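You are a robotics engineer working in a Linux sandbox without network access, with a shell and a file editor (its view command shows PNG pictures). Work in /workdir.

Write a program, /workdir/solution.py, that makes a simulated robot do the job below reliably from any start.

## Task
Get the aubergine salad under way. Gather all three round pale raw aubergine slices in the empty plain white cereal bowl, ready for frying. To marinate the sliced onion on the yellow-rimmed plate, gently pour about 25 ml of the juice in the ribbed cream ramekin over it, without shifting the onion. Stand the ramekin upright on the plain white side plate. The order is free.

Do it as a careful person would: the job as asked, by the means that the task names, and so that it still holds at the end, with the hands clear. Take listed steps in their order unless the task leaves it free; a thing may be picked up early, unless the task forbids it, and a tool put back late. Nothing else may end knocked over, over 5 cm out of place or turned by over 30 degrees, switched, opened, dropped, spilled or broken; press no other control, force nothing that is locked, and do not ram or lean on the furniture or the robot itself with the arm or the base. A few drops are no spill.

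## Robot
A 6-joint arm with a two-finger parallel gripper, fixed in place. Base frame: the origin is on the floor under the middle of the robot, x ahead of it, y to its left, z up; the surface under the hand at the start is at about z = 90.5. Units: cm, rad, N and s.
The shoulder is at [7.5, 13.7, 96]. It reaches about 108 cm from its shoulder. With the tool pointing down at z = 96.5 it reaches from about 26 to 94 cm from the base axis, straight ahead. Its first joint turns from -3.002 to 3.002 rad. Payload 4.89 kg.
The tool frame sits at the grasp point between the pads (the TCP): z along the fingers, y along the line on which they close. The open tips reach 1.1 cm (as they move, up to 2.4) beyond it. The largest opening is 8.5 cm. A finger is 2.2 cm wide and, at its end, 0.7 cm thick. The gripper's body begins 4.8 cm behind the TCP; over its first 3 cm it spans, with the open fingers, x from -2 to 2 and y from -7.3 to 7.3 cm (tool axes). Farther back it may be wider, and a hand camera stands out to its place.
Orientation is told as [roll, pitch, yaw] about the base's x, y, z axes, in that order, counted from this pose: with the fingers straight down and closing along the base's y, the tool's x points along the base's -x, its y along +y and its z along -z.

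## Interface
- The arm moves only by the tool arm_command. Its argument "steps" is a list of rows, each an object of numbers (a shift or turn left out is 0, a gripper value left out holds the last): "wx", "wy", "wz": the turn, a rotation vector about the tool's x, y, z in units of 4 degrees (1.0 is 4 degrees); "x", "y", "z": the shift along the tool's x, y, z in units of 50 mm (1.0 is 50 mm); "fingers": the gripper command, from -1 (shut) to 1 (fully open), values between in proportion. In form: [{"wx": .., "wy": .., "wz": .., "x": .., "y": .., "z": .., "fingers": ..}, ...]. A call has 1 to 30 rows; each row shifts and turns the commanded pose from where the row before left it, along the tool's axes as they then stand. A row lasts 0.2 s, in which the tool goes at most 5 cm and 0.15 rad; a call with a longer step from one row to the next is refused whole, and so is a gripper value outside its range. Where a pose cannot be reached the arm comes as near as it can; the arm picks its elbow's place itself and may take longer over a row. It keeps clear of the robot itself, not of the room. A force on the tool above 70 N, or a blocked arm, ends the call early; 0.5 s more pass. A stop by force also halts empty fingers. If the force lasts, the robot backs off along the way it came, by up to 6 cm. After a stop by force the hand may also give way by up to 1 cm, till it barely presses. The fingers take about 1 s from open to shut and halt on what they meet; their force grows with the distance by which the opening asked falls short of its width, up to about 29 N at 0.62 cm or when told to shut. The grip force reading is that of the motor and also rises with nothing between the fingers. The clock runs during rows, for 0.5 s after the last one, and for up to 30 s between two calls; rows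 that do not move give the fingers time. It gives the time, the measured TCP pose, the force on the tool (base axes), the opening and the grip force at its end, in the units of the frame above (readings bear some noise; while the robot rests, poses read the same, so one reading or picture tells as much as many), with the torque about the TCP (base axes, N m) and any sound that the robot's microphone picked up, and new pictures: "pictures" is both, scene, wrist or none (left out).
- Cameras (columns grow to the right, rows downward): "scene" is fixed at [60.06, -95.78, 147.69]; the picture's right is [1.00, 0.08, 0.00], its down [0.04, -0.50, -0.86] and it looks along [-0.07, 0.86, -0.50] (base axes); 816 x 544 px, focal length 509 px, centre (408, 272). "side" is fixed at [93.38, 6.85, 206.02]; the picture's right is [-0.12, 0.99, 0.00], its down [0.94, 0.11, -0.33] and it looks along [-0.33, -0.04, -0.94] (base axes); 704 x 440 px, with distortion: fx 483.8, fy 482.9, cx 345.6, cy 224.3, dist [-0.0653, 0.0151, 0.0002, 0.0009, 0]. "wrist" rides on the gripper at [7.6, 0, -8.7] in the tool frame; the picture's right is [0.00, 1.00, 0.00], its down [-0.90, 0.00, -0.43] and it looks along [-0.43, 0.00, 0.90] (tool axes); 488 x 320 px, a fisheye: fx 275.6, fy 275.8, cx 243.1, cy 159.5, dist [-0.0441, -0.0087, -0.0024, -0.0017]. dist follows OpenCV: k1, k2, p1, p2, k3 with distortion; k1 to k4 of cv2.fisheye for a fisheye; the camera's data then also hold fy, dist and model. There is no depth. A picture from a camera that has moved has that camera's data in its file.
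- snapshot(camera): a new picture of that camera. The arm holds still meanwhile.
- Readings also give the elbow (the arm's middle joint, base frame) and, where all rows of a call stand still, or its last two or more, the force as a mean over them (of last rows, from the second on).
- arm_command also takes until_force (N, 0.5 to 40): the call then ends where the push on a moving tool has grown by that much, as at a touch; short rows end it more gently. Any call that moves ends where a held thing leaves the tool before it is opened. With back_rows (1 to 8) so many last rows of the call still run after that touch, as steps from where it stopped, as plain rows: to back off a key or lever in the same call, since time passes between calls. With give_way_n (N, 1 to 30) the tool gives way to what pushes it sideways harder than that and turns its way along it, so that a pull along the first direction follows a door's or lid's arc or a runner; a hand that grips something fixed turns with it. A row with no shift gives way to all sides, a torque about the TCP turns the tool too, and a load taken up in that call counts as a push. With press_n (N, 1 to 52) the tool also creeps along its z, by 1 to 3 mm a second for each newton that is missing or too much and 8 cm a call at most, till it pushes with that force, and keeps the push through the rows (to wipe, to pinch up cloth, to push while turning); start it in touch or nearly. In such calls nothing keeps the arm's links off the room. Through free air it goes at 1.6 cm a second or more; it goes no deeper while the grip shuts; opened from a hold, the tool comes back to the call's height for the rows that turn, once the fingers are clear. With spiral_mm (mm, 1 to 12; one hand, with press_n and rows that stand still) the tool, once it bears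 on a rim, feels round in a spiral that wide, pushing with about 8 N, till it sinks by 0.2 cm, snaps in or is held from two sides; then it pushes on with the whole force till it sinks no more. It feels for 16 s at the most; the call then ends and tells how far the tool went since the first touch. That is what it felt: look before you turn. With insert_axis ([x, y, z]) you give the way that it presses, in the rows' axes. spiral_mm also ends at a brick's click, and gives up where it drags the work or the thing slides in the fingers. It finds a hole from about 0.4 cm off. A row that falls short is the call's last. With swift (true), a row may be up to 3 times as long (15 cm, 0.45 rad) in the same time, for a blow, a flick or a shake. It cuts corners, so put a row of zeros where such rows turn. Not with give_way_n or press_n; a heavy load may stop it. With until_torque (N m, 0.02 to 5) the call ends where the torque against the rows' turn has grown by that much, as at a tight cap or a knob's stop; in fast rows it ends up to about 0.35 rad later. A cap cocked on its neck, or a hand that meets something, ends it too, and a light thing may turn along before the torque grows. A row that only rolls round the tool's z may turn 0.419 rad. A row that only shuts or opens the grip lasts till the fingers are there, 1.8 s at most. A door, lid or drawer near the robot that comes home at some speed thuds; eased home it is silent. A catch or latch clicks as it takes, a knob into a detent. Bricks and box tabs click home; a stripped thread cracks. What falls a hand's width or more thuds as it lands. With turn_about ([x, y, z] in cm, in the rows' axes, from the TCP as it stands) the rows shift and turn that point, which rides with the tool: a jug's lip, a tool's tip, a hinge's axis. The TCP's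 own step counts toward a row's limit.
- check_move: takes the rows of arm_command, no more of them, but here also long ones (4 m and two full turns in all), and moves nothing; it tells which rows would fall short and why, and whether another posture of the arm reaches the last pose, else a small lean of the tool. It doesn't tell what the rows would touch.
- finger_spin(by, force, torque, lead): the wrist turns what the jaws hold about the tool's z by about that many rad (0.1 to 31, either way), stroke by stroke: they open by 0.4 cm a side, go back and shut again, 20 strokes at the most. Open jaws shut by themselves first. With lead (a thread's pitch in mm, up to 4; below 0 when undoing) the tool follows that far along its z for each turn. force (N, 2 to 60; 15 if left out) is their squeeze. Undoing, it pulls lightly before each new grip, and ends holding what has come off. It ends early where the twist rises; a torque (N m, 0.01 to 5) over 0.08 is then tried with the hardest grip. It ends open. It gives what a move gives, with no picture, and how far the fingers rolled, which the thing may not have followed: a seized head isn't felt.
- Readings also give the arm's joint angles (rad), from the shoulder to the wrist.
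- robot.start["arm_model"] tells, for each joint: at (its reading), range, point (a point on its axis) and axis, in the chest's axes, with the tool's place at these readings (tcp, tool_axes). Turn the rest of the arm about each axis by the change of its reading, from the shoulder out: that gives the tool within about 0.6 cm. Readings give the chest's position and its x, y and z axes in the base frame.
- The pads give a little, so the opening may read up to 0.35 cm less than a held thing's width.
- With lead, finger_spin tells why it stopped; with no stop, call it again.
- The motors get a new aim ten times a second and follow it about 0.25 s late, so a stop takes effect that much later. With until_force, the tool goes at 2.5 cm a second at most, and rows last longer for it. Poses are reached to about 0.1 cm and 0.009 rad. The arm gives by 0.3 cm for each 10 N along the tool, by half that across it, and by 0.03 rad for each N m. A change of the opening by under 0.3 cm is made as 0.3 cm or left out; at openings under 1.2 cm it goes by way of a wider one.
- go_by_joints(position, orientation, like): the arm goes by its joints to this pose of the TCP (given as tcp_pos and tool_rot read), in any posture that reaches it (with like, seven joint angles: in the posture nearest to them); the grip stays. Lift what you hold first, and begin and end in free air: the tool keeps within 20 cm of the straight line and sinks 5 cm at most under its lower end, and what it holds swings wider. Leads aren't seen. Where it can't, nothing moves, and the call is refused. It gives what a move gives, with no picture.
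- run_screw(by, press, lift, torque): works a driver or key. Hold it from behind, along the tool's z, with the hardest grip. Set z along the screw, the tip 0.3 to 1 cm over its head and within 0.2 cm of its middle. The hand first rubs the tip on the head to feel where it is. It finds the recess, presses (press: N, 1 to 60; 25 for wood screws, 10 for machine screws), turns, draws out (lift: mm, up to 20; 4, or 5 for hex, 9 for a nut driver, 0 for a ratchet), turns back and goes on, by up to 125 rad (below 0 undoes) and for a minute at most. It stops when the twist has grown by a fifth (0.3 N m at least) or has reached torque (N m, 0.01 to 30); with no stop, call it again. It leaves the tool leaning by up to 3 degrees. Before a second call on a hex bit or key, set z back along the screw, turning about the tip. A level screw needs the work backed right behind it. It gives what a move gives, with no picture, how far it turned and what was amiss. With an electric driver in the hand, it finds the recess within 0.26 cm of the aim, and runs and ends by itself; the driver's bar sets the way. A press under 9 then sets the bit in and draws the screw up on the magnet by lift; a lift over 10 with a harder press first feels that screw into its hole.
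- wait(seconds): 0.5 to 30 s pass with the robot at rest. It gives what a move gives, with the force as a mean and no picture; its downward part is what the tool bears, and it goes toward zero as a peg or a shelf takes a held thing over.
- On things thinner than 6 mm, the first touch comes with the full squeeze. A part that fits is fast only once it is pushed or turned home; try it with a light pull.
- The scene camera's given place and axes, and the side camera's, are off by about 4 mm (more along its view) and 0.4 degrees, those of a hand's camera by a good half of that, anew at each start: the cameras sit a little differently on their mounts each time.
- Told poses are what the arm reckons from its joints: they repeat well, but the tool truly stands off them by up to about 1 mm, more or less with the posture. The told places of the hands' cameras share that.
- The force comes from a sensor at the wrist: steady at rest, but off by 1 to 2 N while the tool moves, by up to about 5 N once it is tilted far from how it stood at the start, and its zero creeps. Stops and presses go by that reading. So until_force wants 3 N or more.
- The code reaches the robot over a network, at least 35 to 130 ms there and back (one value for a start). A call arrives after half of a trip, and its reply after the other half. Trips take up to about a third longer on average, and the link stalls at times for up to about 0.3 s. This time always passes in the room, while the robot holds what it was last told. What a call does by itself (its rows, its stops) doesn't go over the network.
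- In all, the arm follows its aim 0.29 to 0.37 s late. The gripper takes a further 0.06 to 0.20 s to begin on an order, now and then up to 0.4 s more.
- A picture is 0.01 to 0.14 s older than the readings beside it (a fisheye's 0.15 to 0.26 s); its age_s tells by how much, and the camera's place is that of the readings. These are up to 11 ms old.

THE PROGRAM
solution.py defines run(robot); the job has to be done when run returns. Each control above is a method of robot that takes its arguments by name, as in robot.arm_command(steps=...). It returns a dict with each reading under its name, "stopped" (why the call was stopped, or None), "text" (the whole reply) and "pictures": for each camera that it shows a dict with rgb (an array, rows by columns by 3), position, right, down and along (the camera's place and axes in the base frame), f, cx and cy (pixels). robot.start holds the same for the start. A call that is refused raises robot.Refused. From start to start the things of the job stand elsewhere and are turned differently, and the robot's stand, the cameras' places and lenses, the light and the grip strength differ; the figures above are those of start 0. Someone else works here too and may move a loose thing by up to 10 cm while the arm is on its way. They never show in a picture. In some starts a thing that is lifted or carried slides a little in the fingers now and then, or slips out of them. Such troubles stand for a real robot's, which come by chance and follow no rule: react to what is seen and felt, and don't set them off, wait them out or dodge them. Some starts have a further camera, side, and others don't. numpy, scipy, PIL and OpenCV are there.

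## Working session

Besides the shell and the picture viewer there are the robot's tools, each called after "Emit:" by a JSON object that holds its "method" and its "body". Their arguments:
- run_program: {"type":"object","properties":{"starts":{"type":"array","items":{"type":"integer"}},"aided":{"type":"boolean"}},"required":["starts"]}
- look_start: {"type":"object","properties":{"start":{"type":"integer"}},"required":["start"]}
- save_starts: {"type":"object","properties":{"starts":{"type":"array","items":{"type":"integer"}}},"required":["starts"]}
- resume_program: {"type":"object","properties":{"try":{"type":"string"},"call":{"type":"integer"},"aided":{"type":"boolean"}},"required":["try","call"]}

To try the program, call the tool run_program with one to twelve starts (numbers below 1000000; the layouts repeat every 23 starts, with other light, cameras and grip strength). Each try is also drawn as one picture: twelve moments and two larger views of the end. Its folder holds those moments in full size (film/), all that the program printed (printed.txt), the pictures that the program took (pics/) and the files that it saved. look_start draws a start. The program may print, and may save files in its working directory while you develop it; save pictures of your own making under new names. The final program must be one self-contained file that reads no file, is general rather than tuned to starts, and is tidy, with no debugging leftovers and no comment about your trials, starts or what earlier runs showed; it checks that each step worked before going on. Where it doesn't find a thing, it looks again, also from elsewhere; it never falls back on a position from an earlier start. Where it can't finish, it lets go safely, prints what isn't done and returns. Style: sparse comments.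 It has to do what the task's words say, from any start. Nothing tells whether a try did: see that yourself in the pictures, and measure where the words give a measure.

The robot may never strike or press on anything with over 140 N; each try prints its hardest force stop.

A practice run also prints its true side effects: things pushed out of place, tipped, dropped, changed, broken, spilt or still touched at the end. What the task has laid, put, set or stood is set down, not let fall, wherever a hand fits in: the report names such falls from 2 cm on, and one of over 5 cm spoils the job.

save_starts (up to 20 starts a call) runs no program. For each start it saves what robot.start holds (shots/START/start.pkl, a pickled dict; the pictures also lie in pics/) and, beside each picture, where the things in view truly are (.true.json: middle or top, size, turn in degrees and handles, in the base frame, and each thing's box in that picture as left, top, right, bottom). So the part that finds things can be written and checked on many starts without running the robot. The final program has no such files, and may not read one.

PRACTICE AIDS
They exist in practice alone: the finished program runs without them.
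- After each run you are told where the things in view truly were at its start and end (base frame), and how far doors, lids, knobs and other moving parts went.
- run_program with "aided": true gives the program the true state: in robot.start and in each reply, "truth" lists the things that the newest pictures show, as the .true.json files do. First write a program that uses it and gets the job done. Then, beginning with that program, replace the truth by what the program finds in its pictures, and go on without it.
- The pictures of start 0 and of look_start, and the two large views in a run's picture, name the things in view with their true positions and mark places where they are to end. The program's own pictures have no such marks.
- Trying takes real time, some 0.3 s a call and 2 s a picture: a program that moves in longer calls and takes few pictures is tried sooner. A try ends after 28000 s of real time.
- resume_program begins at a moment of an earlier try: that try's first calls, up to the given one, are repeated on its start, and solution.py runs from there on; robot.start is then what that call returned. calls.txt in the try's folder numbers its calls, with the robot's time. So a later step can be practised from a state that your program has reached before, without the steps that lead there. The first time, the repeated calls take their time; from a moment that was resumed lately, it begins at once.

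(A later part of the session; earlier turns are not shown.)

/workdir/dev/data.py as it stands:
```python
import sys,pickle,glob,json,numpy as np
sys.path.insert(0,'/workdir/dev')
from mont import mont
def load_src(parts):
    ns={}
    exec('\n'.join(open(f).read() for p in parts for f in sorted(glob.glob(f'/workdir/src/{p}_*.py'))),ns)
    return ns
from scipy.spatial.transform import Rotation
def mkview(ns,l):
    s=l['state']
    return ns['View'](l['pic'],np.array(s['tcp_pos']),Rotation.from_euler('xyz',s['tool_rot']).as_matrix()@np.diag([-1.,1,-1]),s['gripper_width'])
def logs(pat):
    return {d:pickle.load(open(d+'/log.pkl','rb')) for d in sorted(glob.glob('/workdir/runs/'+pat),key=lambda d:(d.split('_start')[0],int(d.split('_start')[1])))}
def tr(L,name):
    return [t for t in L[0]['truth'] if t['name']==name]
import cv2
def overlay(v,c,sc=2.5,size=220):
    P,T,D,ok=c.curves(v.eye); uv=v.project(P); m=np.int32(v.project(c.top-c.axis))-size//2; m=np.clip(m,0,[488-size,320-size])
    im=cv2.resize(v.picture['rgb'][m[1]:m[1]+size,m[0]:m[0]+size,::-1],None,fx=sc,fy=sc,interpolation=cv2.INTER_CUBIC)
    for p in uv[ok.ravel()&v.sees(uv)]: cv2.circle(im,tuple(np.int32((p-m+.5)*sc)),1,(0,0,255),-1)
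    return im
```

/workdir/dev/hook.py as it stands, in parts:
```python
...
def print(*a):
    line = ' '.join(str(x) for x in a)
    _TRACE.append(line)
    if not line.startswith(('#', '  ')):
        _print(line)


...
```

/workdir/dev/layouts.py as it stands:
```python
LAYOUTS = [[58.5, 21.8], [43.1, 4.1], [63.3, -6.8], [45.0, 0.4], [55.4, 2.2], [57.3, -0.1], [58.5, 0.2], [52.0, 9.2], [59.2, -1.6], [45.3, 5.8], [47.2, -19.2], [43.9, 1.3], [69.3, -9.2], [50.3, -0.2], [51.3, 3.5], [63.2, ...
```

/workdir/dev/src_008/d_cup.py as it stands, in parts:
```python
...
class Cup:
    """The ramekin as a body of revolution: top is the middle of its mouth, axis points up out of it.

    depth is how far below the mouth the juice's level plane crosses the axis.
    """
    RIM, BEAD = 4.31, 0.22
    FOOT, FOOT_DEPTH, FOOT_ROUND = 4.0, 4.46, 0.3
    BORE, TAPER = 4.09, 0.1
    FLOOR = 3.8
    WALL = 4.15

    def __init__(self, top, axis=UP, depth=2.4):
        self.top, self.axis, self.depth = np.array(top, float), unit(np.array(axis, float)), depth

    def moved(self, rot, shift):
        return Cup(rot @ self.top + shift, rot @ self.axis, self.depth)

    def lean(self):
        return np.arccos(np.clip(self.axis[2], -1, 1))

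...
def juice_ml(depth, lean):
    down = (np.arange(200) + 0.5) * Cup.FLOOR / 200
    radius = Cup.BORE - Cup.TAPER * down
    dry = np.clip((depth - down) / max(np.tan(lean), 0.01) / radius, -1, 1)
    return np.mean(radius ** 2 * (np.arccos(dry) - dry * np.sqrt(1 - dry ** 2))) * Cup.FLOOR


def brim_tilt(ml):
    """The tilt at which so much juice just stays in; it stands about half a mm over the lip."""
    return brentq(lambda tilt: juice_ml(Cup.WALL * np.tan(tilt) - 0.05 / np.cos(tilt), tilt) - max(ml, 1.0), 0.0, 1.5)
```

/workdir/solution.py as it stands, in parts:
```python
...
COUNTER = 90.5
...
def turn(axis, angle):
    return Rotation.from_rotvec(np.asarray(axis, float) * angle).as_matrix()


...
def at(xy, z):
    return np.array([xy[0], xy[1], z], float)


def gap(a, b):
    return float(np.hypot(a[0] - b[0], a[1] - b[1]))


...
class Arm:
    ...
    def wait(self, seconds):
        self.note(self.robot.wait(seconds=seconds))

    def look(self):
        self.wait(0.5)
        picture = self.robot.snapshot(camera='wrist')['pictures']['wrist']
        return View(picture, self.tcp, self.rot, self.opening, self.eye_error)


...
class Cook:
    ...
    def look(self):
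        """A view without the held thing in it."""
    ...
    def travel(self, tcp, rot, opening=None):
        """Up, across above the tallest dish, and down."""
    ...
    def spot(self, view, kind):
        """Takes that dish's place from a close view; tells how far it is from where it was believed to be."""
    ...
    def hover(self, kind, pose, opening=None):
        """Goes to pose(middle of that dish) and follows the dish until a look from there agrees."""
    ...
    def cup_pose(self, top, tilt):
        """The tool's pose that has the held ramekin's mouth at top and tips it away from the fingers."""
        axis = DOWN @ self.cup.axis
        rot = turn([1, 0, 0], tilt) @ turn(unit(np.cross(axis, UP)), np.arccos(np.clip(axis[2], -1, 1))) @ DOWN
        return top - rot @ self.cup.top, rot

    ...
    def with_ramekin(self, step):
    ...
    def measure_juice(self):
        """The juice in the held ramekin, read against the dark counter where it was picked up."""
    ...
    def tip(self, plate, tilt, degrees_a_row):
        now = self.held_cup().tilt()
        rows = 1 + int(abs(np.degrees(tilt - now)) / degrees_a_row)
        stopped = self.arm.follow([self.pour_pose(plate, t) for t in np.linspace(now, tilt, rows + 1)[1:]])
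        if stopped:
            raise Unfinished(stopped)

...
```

View /workdir/dev/a.png

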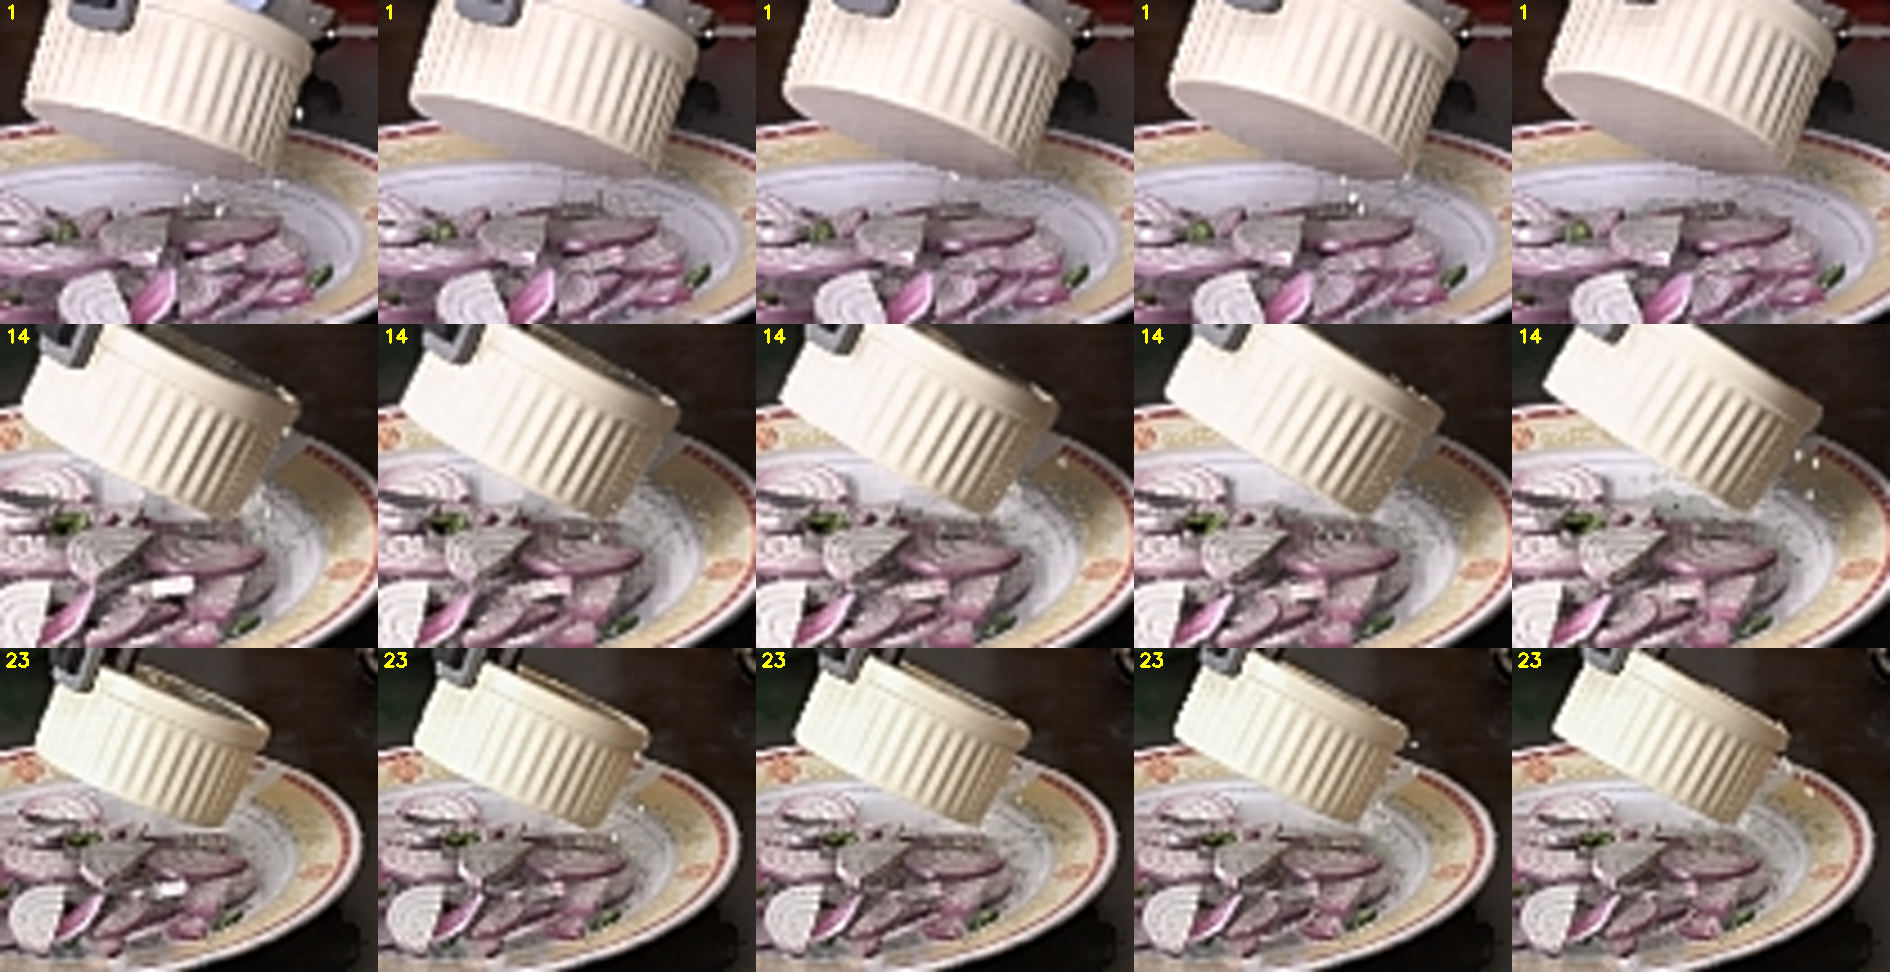

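```bash
cd /workdir; ls runs/013_start0 dev; for d in runs/009_* runs/010_* runs/011_* runs/012_* runs/013_* runs/014_*; do echo "$d: $(tail -1 $d/printed.txt | cut -c1-110)"; done; cat dev/x1.py 2>/dev/null | head -60
```

```text
dev:
a.png
b.png
base.py
cam.py
cands.pkl
data.py
e1.py
e2.py
e3.py
e4.py
heapdiff.py
heaps.py
hook.py
layouts.py
mont.py
o6.txt
o7.txt
onion.py
pick.py
prof.py
scene0.png
showlog.py
side0.png
side1.png
src_008
summ.py
t1.py
t10.py
t11.py
t12.py
t13.py
t14.py
t15.py
t16.py
t2.py
t3.py
t4.py
t5.py
t6.py
t7.py
t8.py
t9.py
v.py
wrist0.png
wrist1.png
x1.py
x2.py
x3.py

runs/013_start0:
calls.txt
film
film.png
log.pkl
pics
printed.txt
solution.py
trace.txt
runs/009_start18: after 277.0 [([84.2, 0.5, 91.8], 26)]
runs/010_start18: <run_path>.Unfinished: [ 89.   9. 114.] is out of reach
runs/011_start18: 21.991730133813576
runs/012_start0: slow plate [82.83  2.84] had 61.2 poured 23.9
runs/012_start1: high plate [77.66  2.96] had 63.5 poured 24.7
runs/012_start10: bare plate [77.79 -2.25] had 55.3 poured 24.4
runs/012_start11: far plate [78.01  3.08] had 54.1 poured 18.8
runs/012_start2: bare plate [83.26  2.73] had 60.7 poured 22.4
runs/012_start3: far plate [77.98  2.74] had 65.9 poured 25.2
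runs/012_start4: slow plate [83.06  2.62] had 67.3 poured 27.1
runs/012_start5: high plate [82.52  2.96] had 64.6 poured 24.7
runs/012_start6: bare plate [82.89 -2.52] had 67.4 poured 24.8
runs/012_start7: far plate [77.63  7.82] had 62.2 poured 21.9
runs/012_start8: slow plate [82.72  2.86] had 65.7 poured 22.0
runs/012_start9: high plate [77.91  7.57] had 68.4 poured 24.9
runs/013_start0: A.25 plate [82.82  2.84] had 61.3 poured 20.8
runs/013_start1: A.6 plate [77.7   2.93] had 64.2 poured 24.8
runs/013_start10: B.25 plate [77.79 -2.23] had 54.6 poured 21.5
runs/013_start11: C.12 plate [78.01  3.06] had 54.1 poured 21.0
runs/013_start2: B.25 plate [83.25  2.74] had 60.2 poured 22.0
runs/013_start3: C.12 plate [77.96  2.75] had 65.8 poured 28.4
runs/013_start4: A.25 plate [83.06  2.64] had 67.0 poured 25.5
runs/013_start5: A.6 plate [82.51  2.99] had 64.3 poured 23.2
runs/013_start6: B.25 plate [82.89 -2.53] had 67.8 poured 25.0
runs/013_start7: C.12 plate [77.64  7.83] had 62.0 poured 25.2
runs/013_start8: A.25 plate [82.72  2.89] had 66.0 poured 26.3
runs/013_start9: A.6 plate [77.89  7.56] had 68.3 poured 23.7
runs/014_start12: E.1 plate [87.65 -1.86] had 68.6 poured 22.2
runs/014_start13: C.1 plate [87.86  2.87] had 66.6 poured 26.8
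runs/014_start14: B.1 plate [82.9   3.07] had 64.4 poured 25.5
runs/014_start15: A.06 plate [82.94 -2.2 ] had 66.9 poured 26.9
runs/014_start16: E.1 plate [77.62  7.7 ] had 69.1 poured 27.5
runs/014_start17: C.1 plate [87.52  2.54] had 65.1 poured 25.2
runs/014_start18: B.1 plate [87.93 -2.02] had 54.6 poured 22.9
runs/014_start19: A.06 plate [78.06  7.87] had 63.0 poured 23.1
runs/014_start20: E.1 plate [77.54  2.73] had 71.8 poured 25.4
runs/014_start21: C.1 plate [82.83  3.17] had 62.8 poured 23.7
runs/014_start22: B.1 plate [77.81 -2.23] had 72.7 poured 21.5
runs/014_start26: A.06 plate [77.83  2.99] had 64.4 poured 25.8


def _run(robot):
    cook = Cook(robot)
    arm = cook.arm
    cook.held = 'ramekin'
    cook.cup = Cup([-0.14, -4.06, 0.42], [np.radians(-0.49), np.radians(-2.13), -1.0], 2.569)
    cook.home = np.array([52.62, -5.93, 95.1])
    cook.first_hold = cook.hold()
    plate = cook.dishes['onion plate'] = np.array([87.9, -2.13])

    def see(tag):
        r = robot.snapshot(camera='wrist')
        red = [(t['centre'], t['tilt']) for t in r['truth'] if t['name'] == 'red onion piece' and t.get('size') == [3.2, 2.3, 0.6]]
        print(tag, robot.last['time_s'], red)

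    eye = cook.cup_pose(at(plate + [-2, -15], 106), 0.0)
    cook.travel(*eye)
    arm.wait(1)
    see('before')
    cook.travel(*cook.pour_pose(plate, 0.0))
    cook.tip(plate, brim_tilt(55) - 0.06, 2.0)
    print(robot.last['time_s'])
    cook.tip(plate, brim_tilt(30), 0.8)
    arm.wait(2.5)
    cook.tip(plate, 0, 3.0)
    cook.travel(*eye)
    arm.wait(1)
    for k in range(15):
        see('after')
        arm.wait(10)
    print(55 - cook.measure_juice())
```

```bash
cd /workdir; grep -h -A3 '^VARIANTS' runs/012_start0/solution.py runs/013_start0/solution.py | head; sed -n '/^def _run/,$p' runs/012_start0/solution.py; cd dev; python3 heaps.py 012; cp a.png a12.png; python3 heaps.py 013
```

```text
VARIANTS = [('slow', 0.1, (-1, 0.5), 4.4, 3), ('high', 0.4, (-1, 0.5), 7.4, 3), ('bare', 0.4, (-4.5, 6.0), 4.4, 3), ('far', 0.4, (-1.5, -3.5), 4.4, 3)]


def _run(robot):
--
VARIANTS = [('A.25', 0.25, (-2.7, -5.0), 3.1, 3), ('A.6', 0.6, (-2.7, -5.0), 3.1, 4), ('B.25', 0.25, (-4.2, -4.5), 3.1, 3), ('C.12', 0.12, (-2.4, -5.8), 2.9, 3)]


def _run(robot):
def _run(robot):
    cook = Cook(robot)
    arm = cook.arm
    for t in robot.start['truth']:
        kind = {'ramekin': 'ramekin', 'yellow-rimmed plate': 'onion plate', 'cereal bowl': 'bowl', 'side plate': 'side plate'}.get(t['name'])
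        if kind:
            cook.dishes[kind] = np.array(t['centre'][:2])
    layout = int(np.argmin([gap(cook.dishes['ramekin'], xy) for xy in LAYOUTS]))
    name, pace, off, high, hold = VARIANTS[layout % len(VARIANTS)]

    def pour_pose(plate, tilt):
        lip = at(plate, COUNTER + high + CUP_HEIGHT * np.cos(tilt)) + [*off, 0.0]
        return cook.cup_pose(lip + Cup.RIM * turn([1, 0, 0], tilt)[:, 1], tilt)
    cook.pour_pose = pour_pose

    def job():
        left = cook.measure_juice()
        eye = cook.cup_pose(at(cook.dishes['onion plate'] + [-2, -15], 106), 0.0)
        cook.travel(*eye)
        cook.spot(cook.look(), 'onion plate')
        plate = cook.dishes['onion plate']
        cook.travel(*cook.pour_pose(plate, 0.0))
        begin, end = brim_tilt(left), brim_tilt(left - 25)
        cook.tip(plate, begin - 0.05, 2.0)
        cook.look()
        cook.tip(plate, (begin + end) / 2, pace)
        robot.snapshot(camera='scene')
        cook.tip(plate, end, pace)
        arm.wait(hold)
        cook.tip(plate, 0.0, 2.5)
        cook.travel(*eye)
        cook.look()
        print(name, 'plate', plate, 'had', round(left, 1), 'poured', round(left - cook.measure_juice(), 1))
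    cook.with_ramekin(job)
```

View /workdir/dev/a12.png

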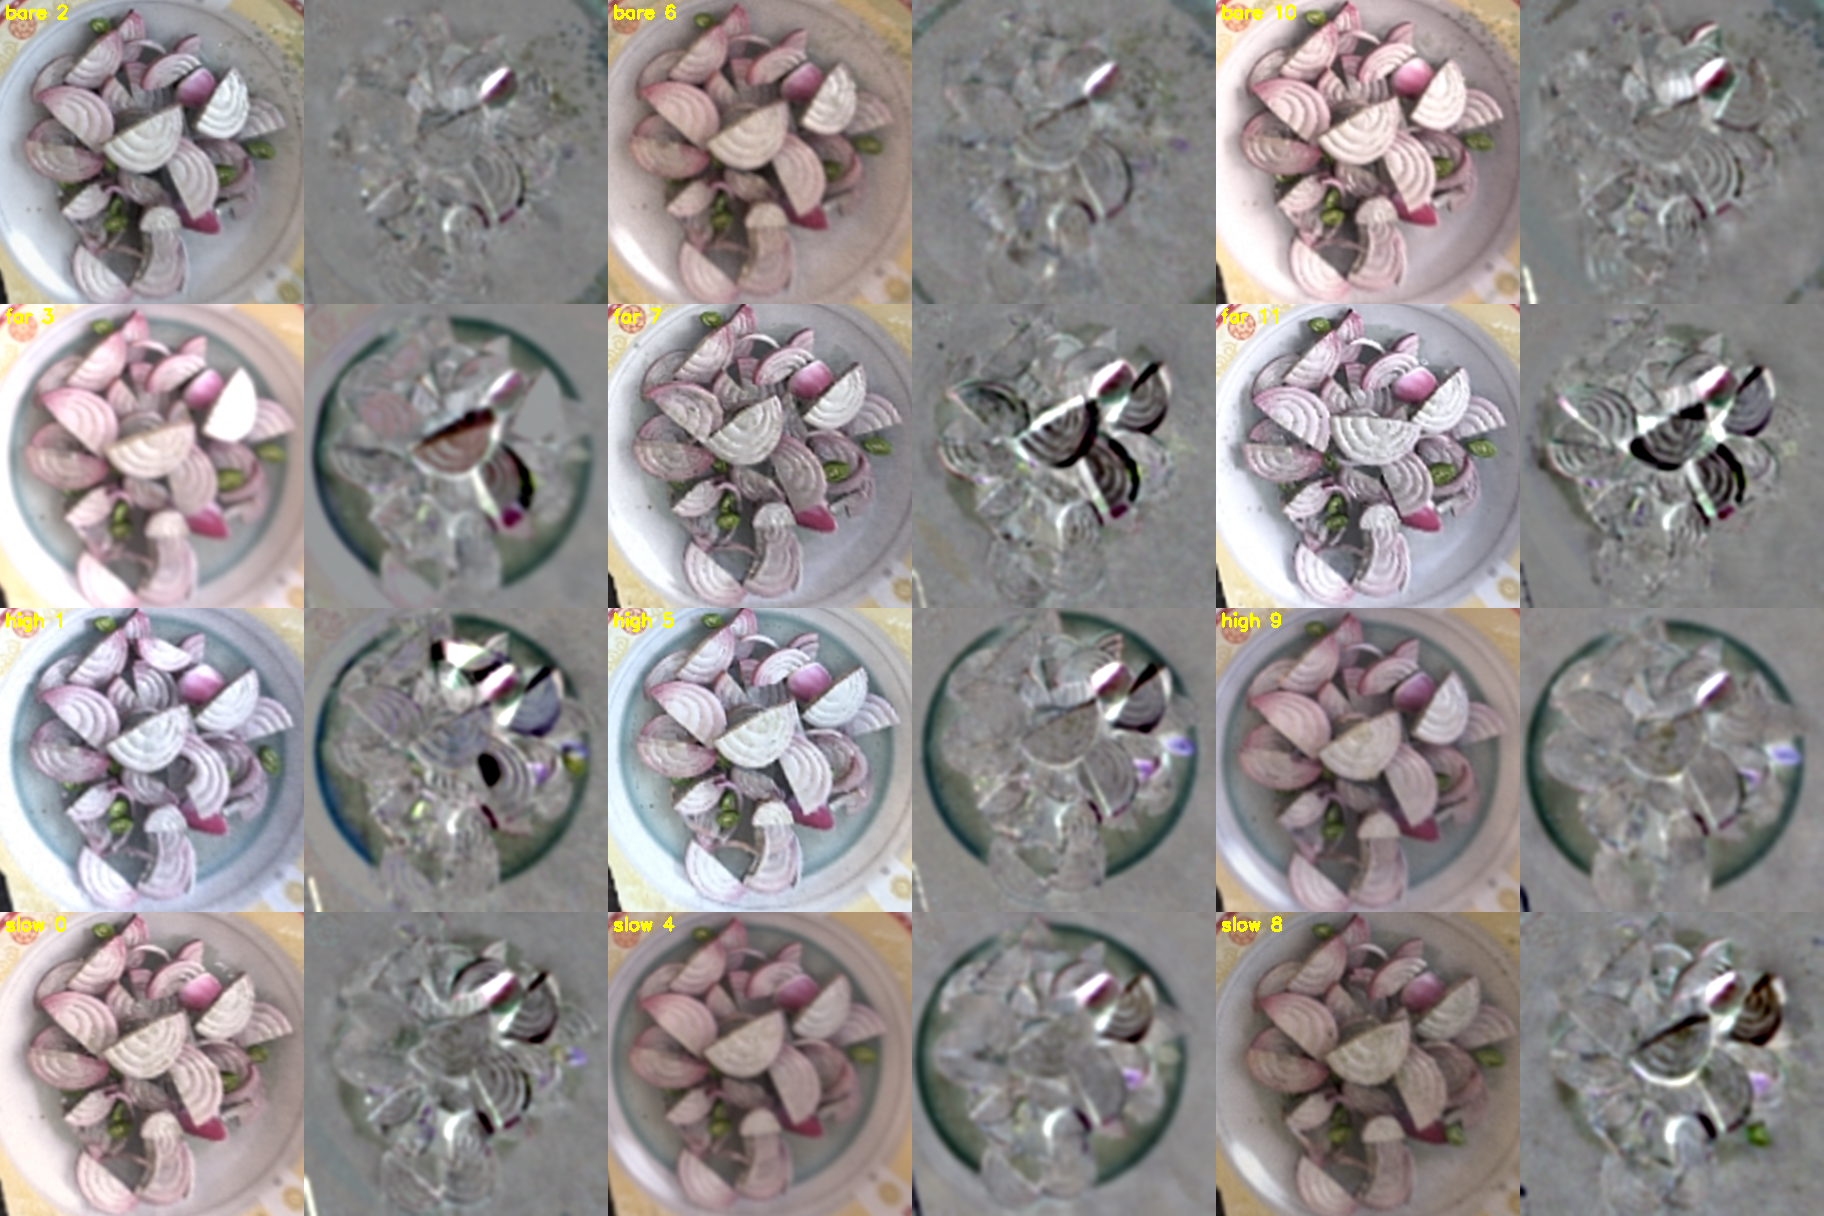

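```bash
cd /workdir; python3 - <<'E'
p='src/d_cup.py'; s=open(p).read()
s=s.replace("""    WALL = 4.15
""","""    WALL = 4.15
    GAUGE = 1.125
""")
s=s.replace("""    depth is how far below the mouth the juice's level plane crosses the axis.
""","""    depth is how far below the mouth the juice's level plane crosses the axis;
    GAUGE is the ml that the ramekin holds for each cubic cm of this simple shape.
""")
s=s.replace("np.sqrt(1 - dry ** 2))) * Cup.FLOOR\n","np.sqrt(1 - dry ** 2))) * Cup.FLOOR * Cup.GAUGE\n")
open(p,'w').write(s)
E
cat > dev/x2.py <<'E'


def _run(robot):
    cook = Cook(robot)
    arm = cook.arm
    for t in robot.start['truth']:
        kind = {'ramekin': 'ramekin', 'yellow-rimmed plate': 'onion plate', 'cereal bowl': 'bowl', 'side plate': 'side plate'}.get(t['name'])
        if kind:
            cook.dishes[kind] = np.array(t['centre'][:2])
    layout = int(np.argmin([gap(cook.dishes['ramekin'], xy) for xy in LAYOUTS]))
    pace, off, high = VARIANTS[layout % len(VARIANTS)]
    name = f'{off[0]},{off[1]}/{pace}/{high}'

    def pour_pose(plate, tilt):
        foot = at(plate + off, COUNTER + high + 1.5 * max(0.0, 1 - tilt / 0.45))
        return cook.cup_pose(foot + turn([1, 0, 0], tilt) @ [0.0, Cup.FOOT, Cup.FOOT_DEPTH], tilt)
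    cook.pour_pose = pour_pose

    def job():
        left = cook.measure_juice()
        eye = cook.cup_pose(at(cook.dishes['onion plate'] + [-2, -18], 106), 0.0)
        cook.travel(*eye)
        cook.spot(cook.look(), 'onion plate')
        cook.hover('onion plate', lambda xy: cook.pour_pose(xy, 0.0))
        plate = cook.dishes['onion plate']
        begin, end = brim_tilt(left), brim_tilt(left - 25)
        cook.tip(plate, begin - 0.09, 2.0)
        cook.look()
        cook.tip(plate, begin - 0.04, 0.4)
        cook.tip(plate, end, pace)
        arm.wait(2)
        cook.tip(plate, 0.0, 2.5)
        cook.travel(*eye)
        cook.look()
        print(name, 'plate', plate, 'had', round(left, 1), 'poured', round(left - cook.measure_juice(), 1))
    cook.with_ramekin(job)
E
cat > dev/v.py <<'E'
VARIANTS = [(0.1, (x, y), 3.3) for y in (-3.6, -2.7) for x in (-4.8, -3.7, -2.5, -1.3, -0.1)] + [(0.1, (-3.1, -3.2), 3.3), (0.1, (-0.7, -4.3), 3.3)]
E
cat src/*.py dev/hook.py dev/layouts.py dev/v.py dev/x2.py > solution.py; python3 -c "import ast;ast.parse(open('solution.py').read())"
```

```text
(no output)
```

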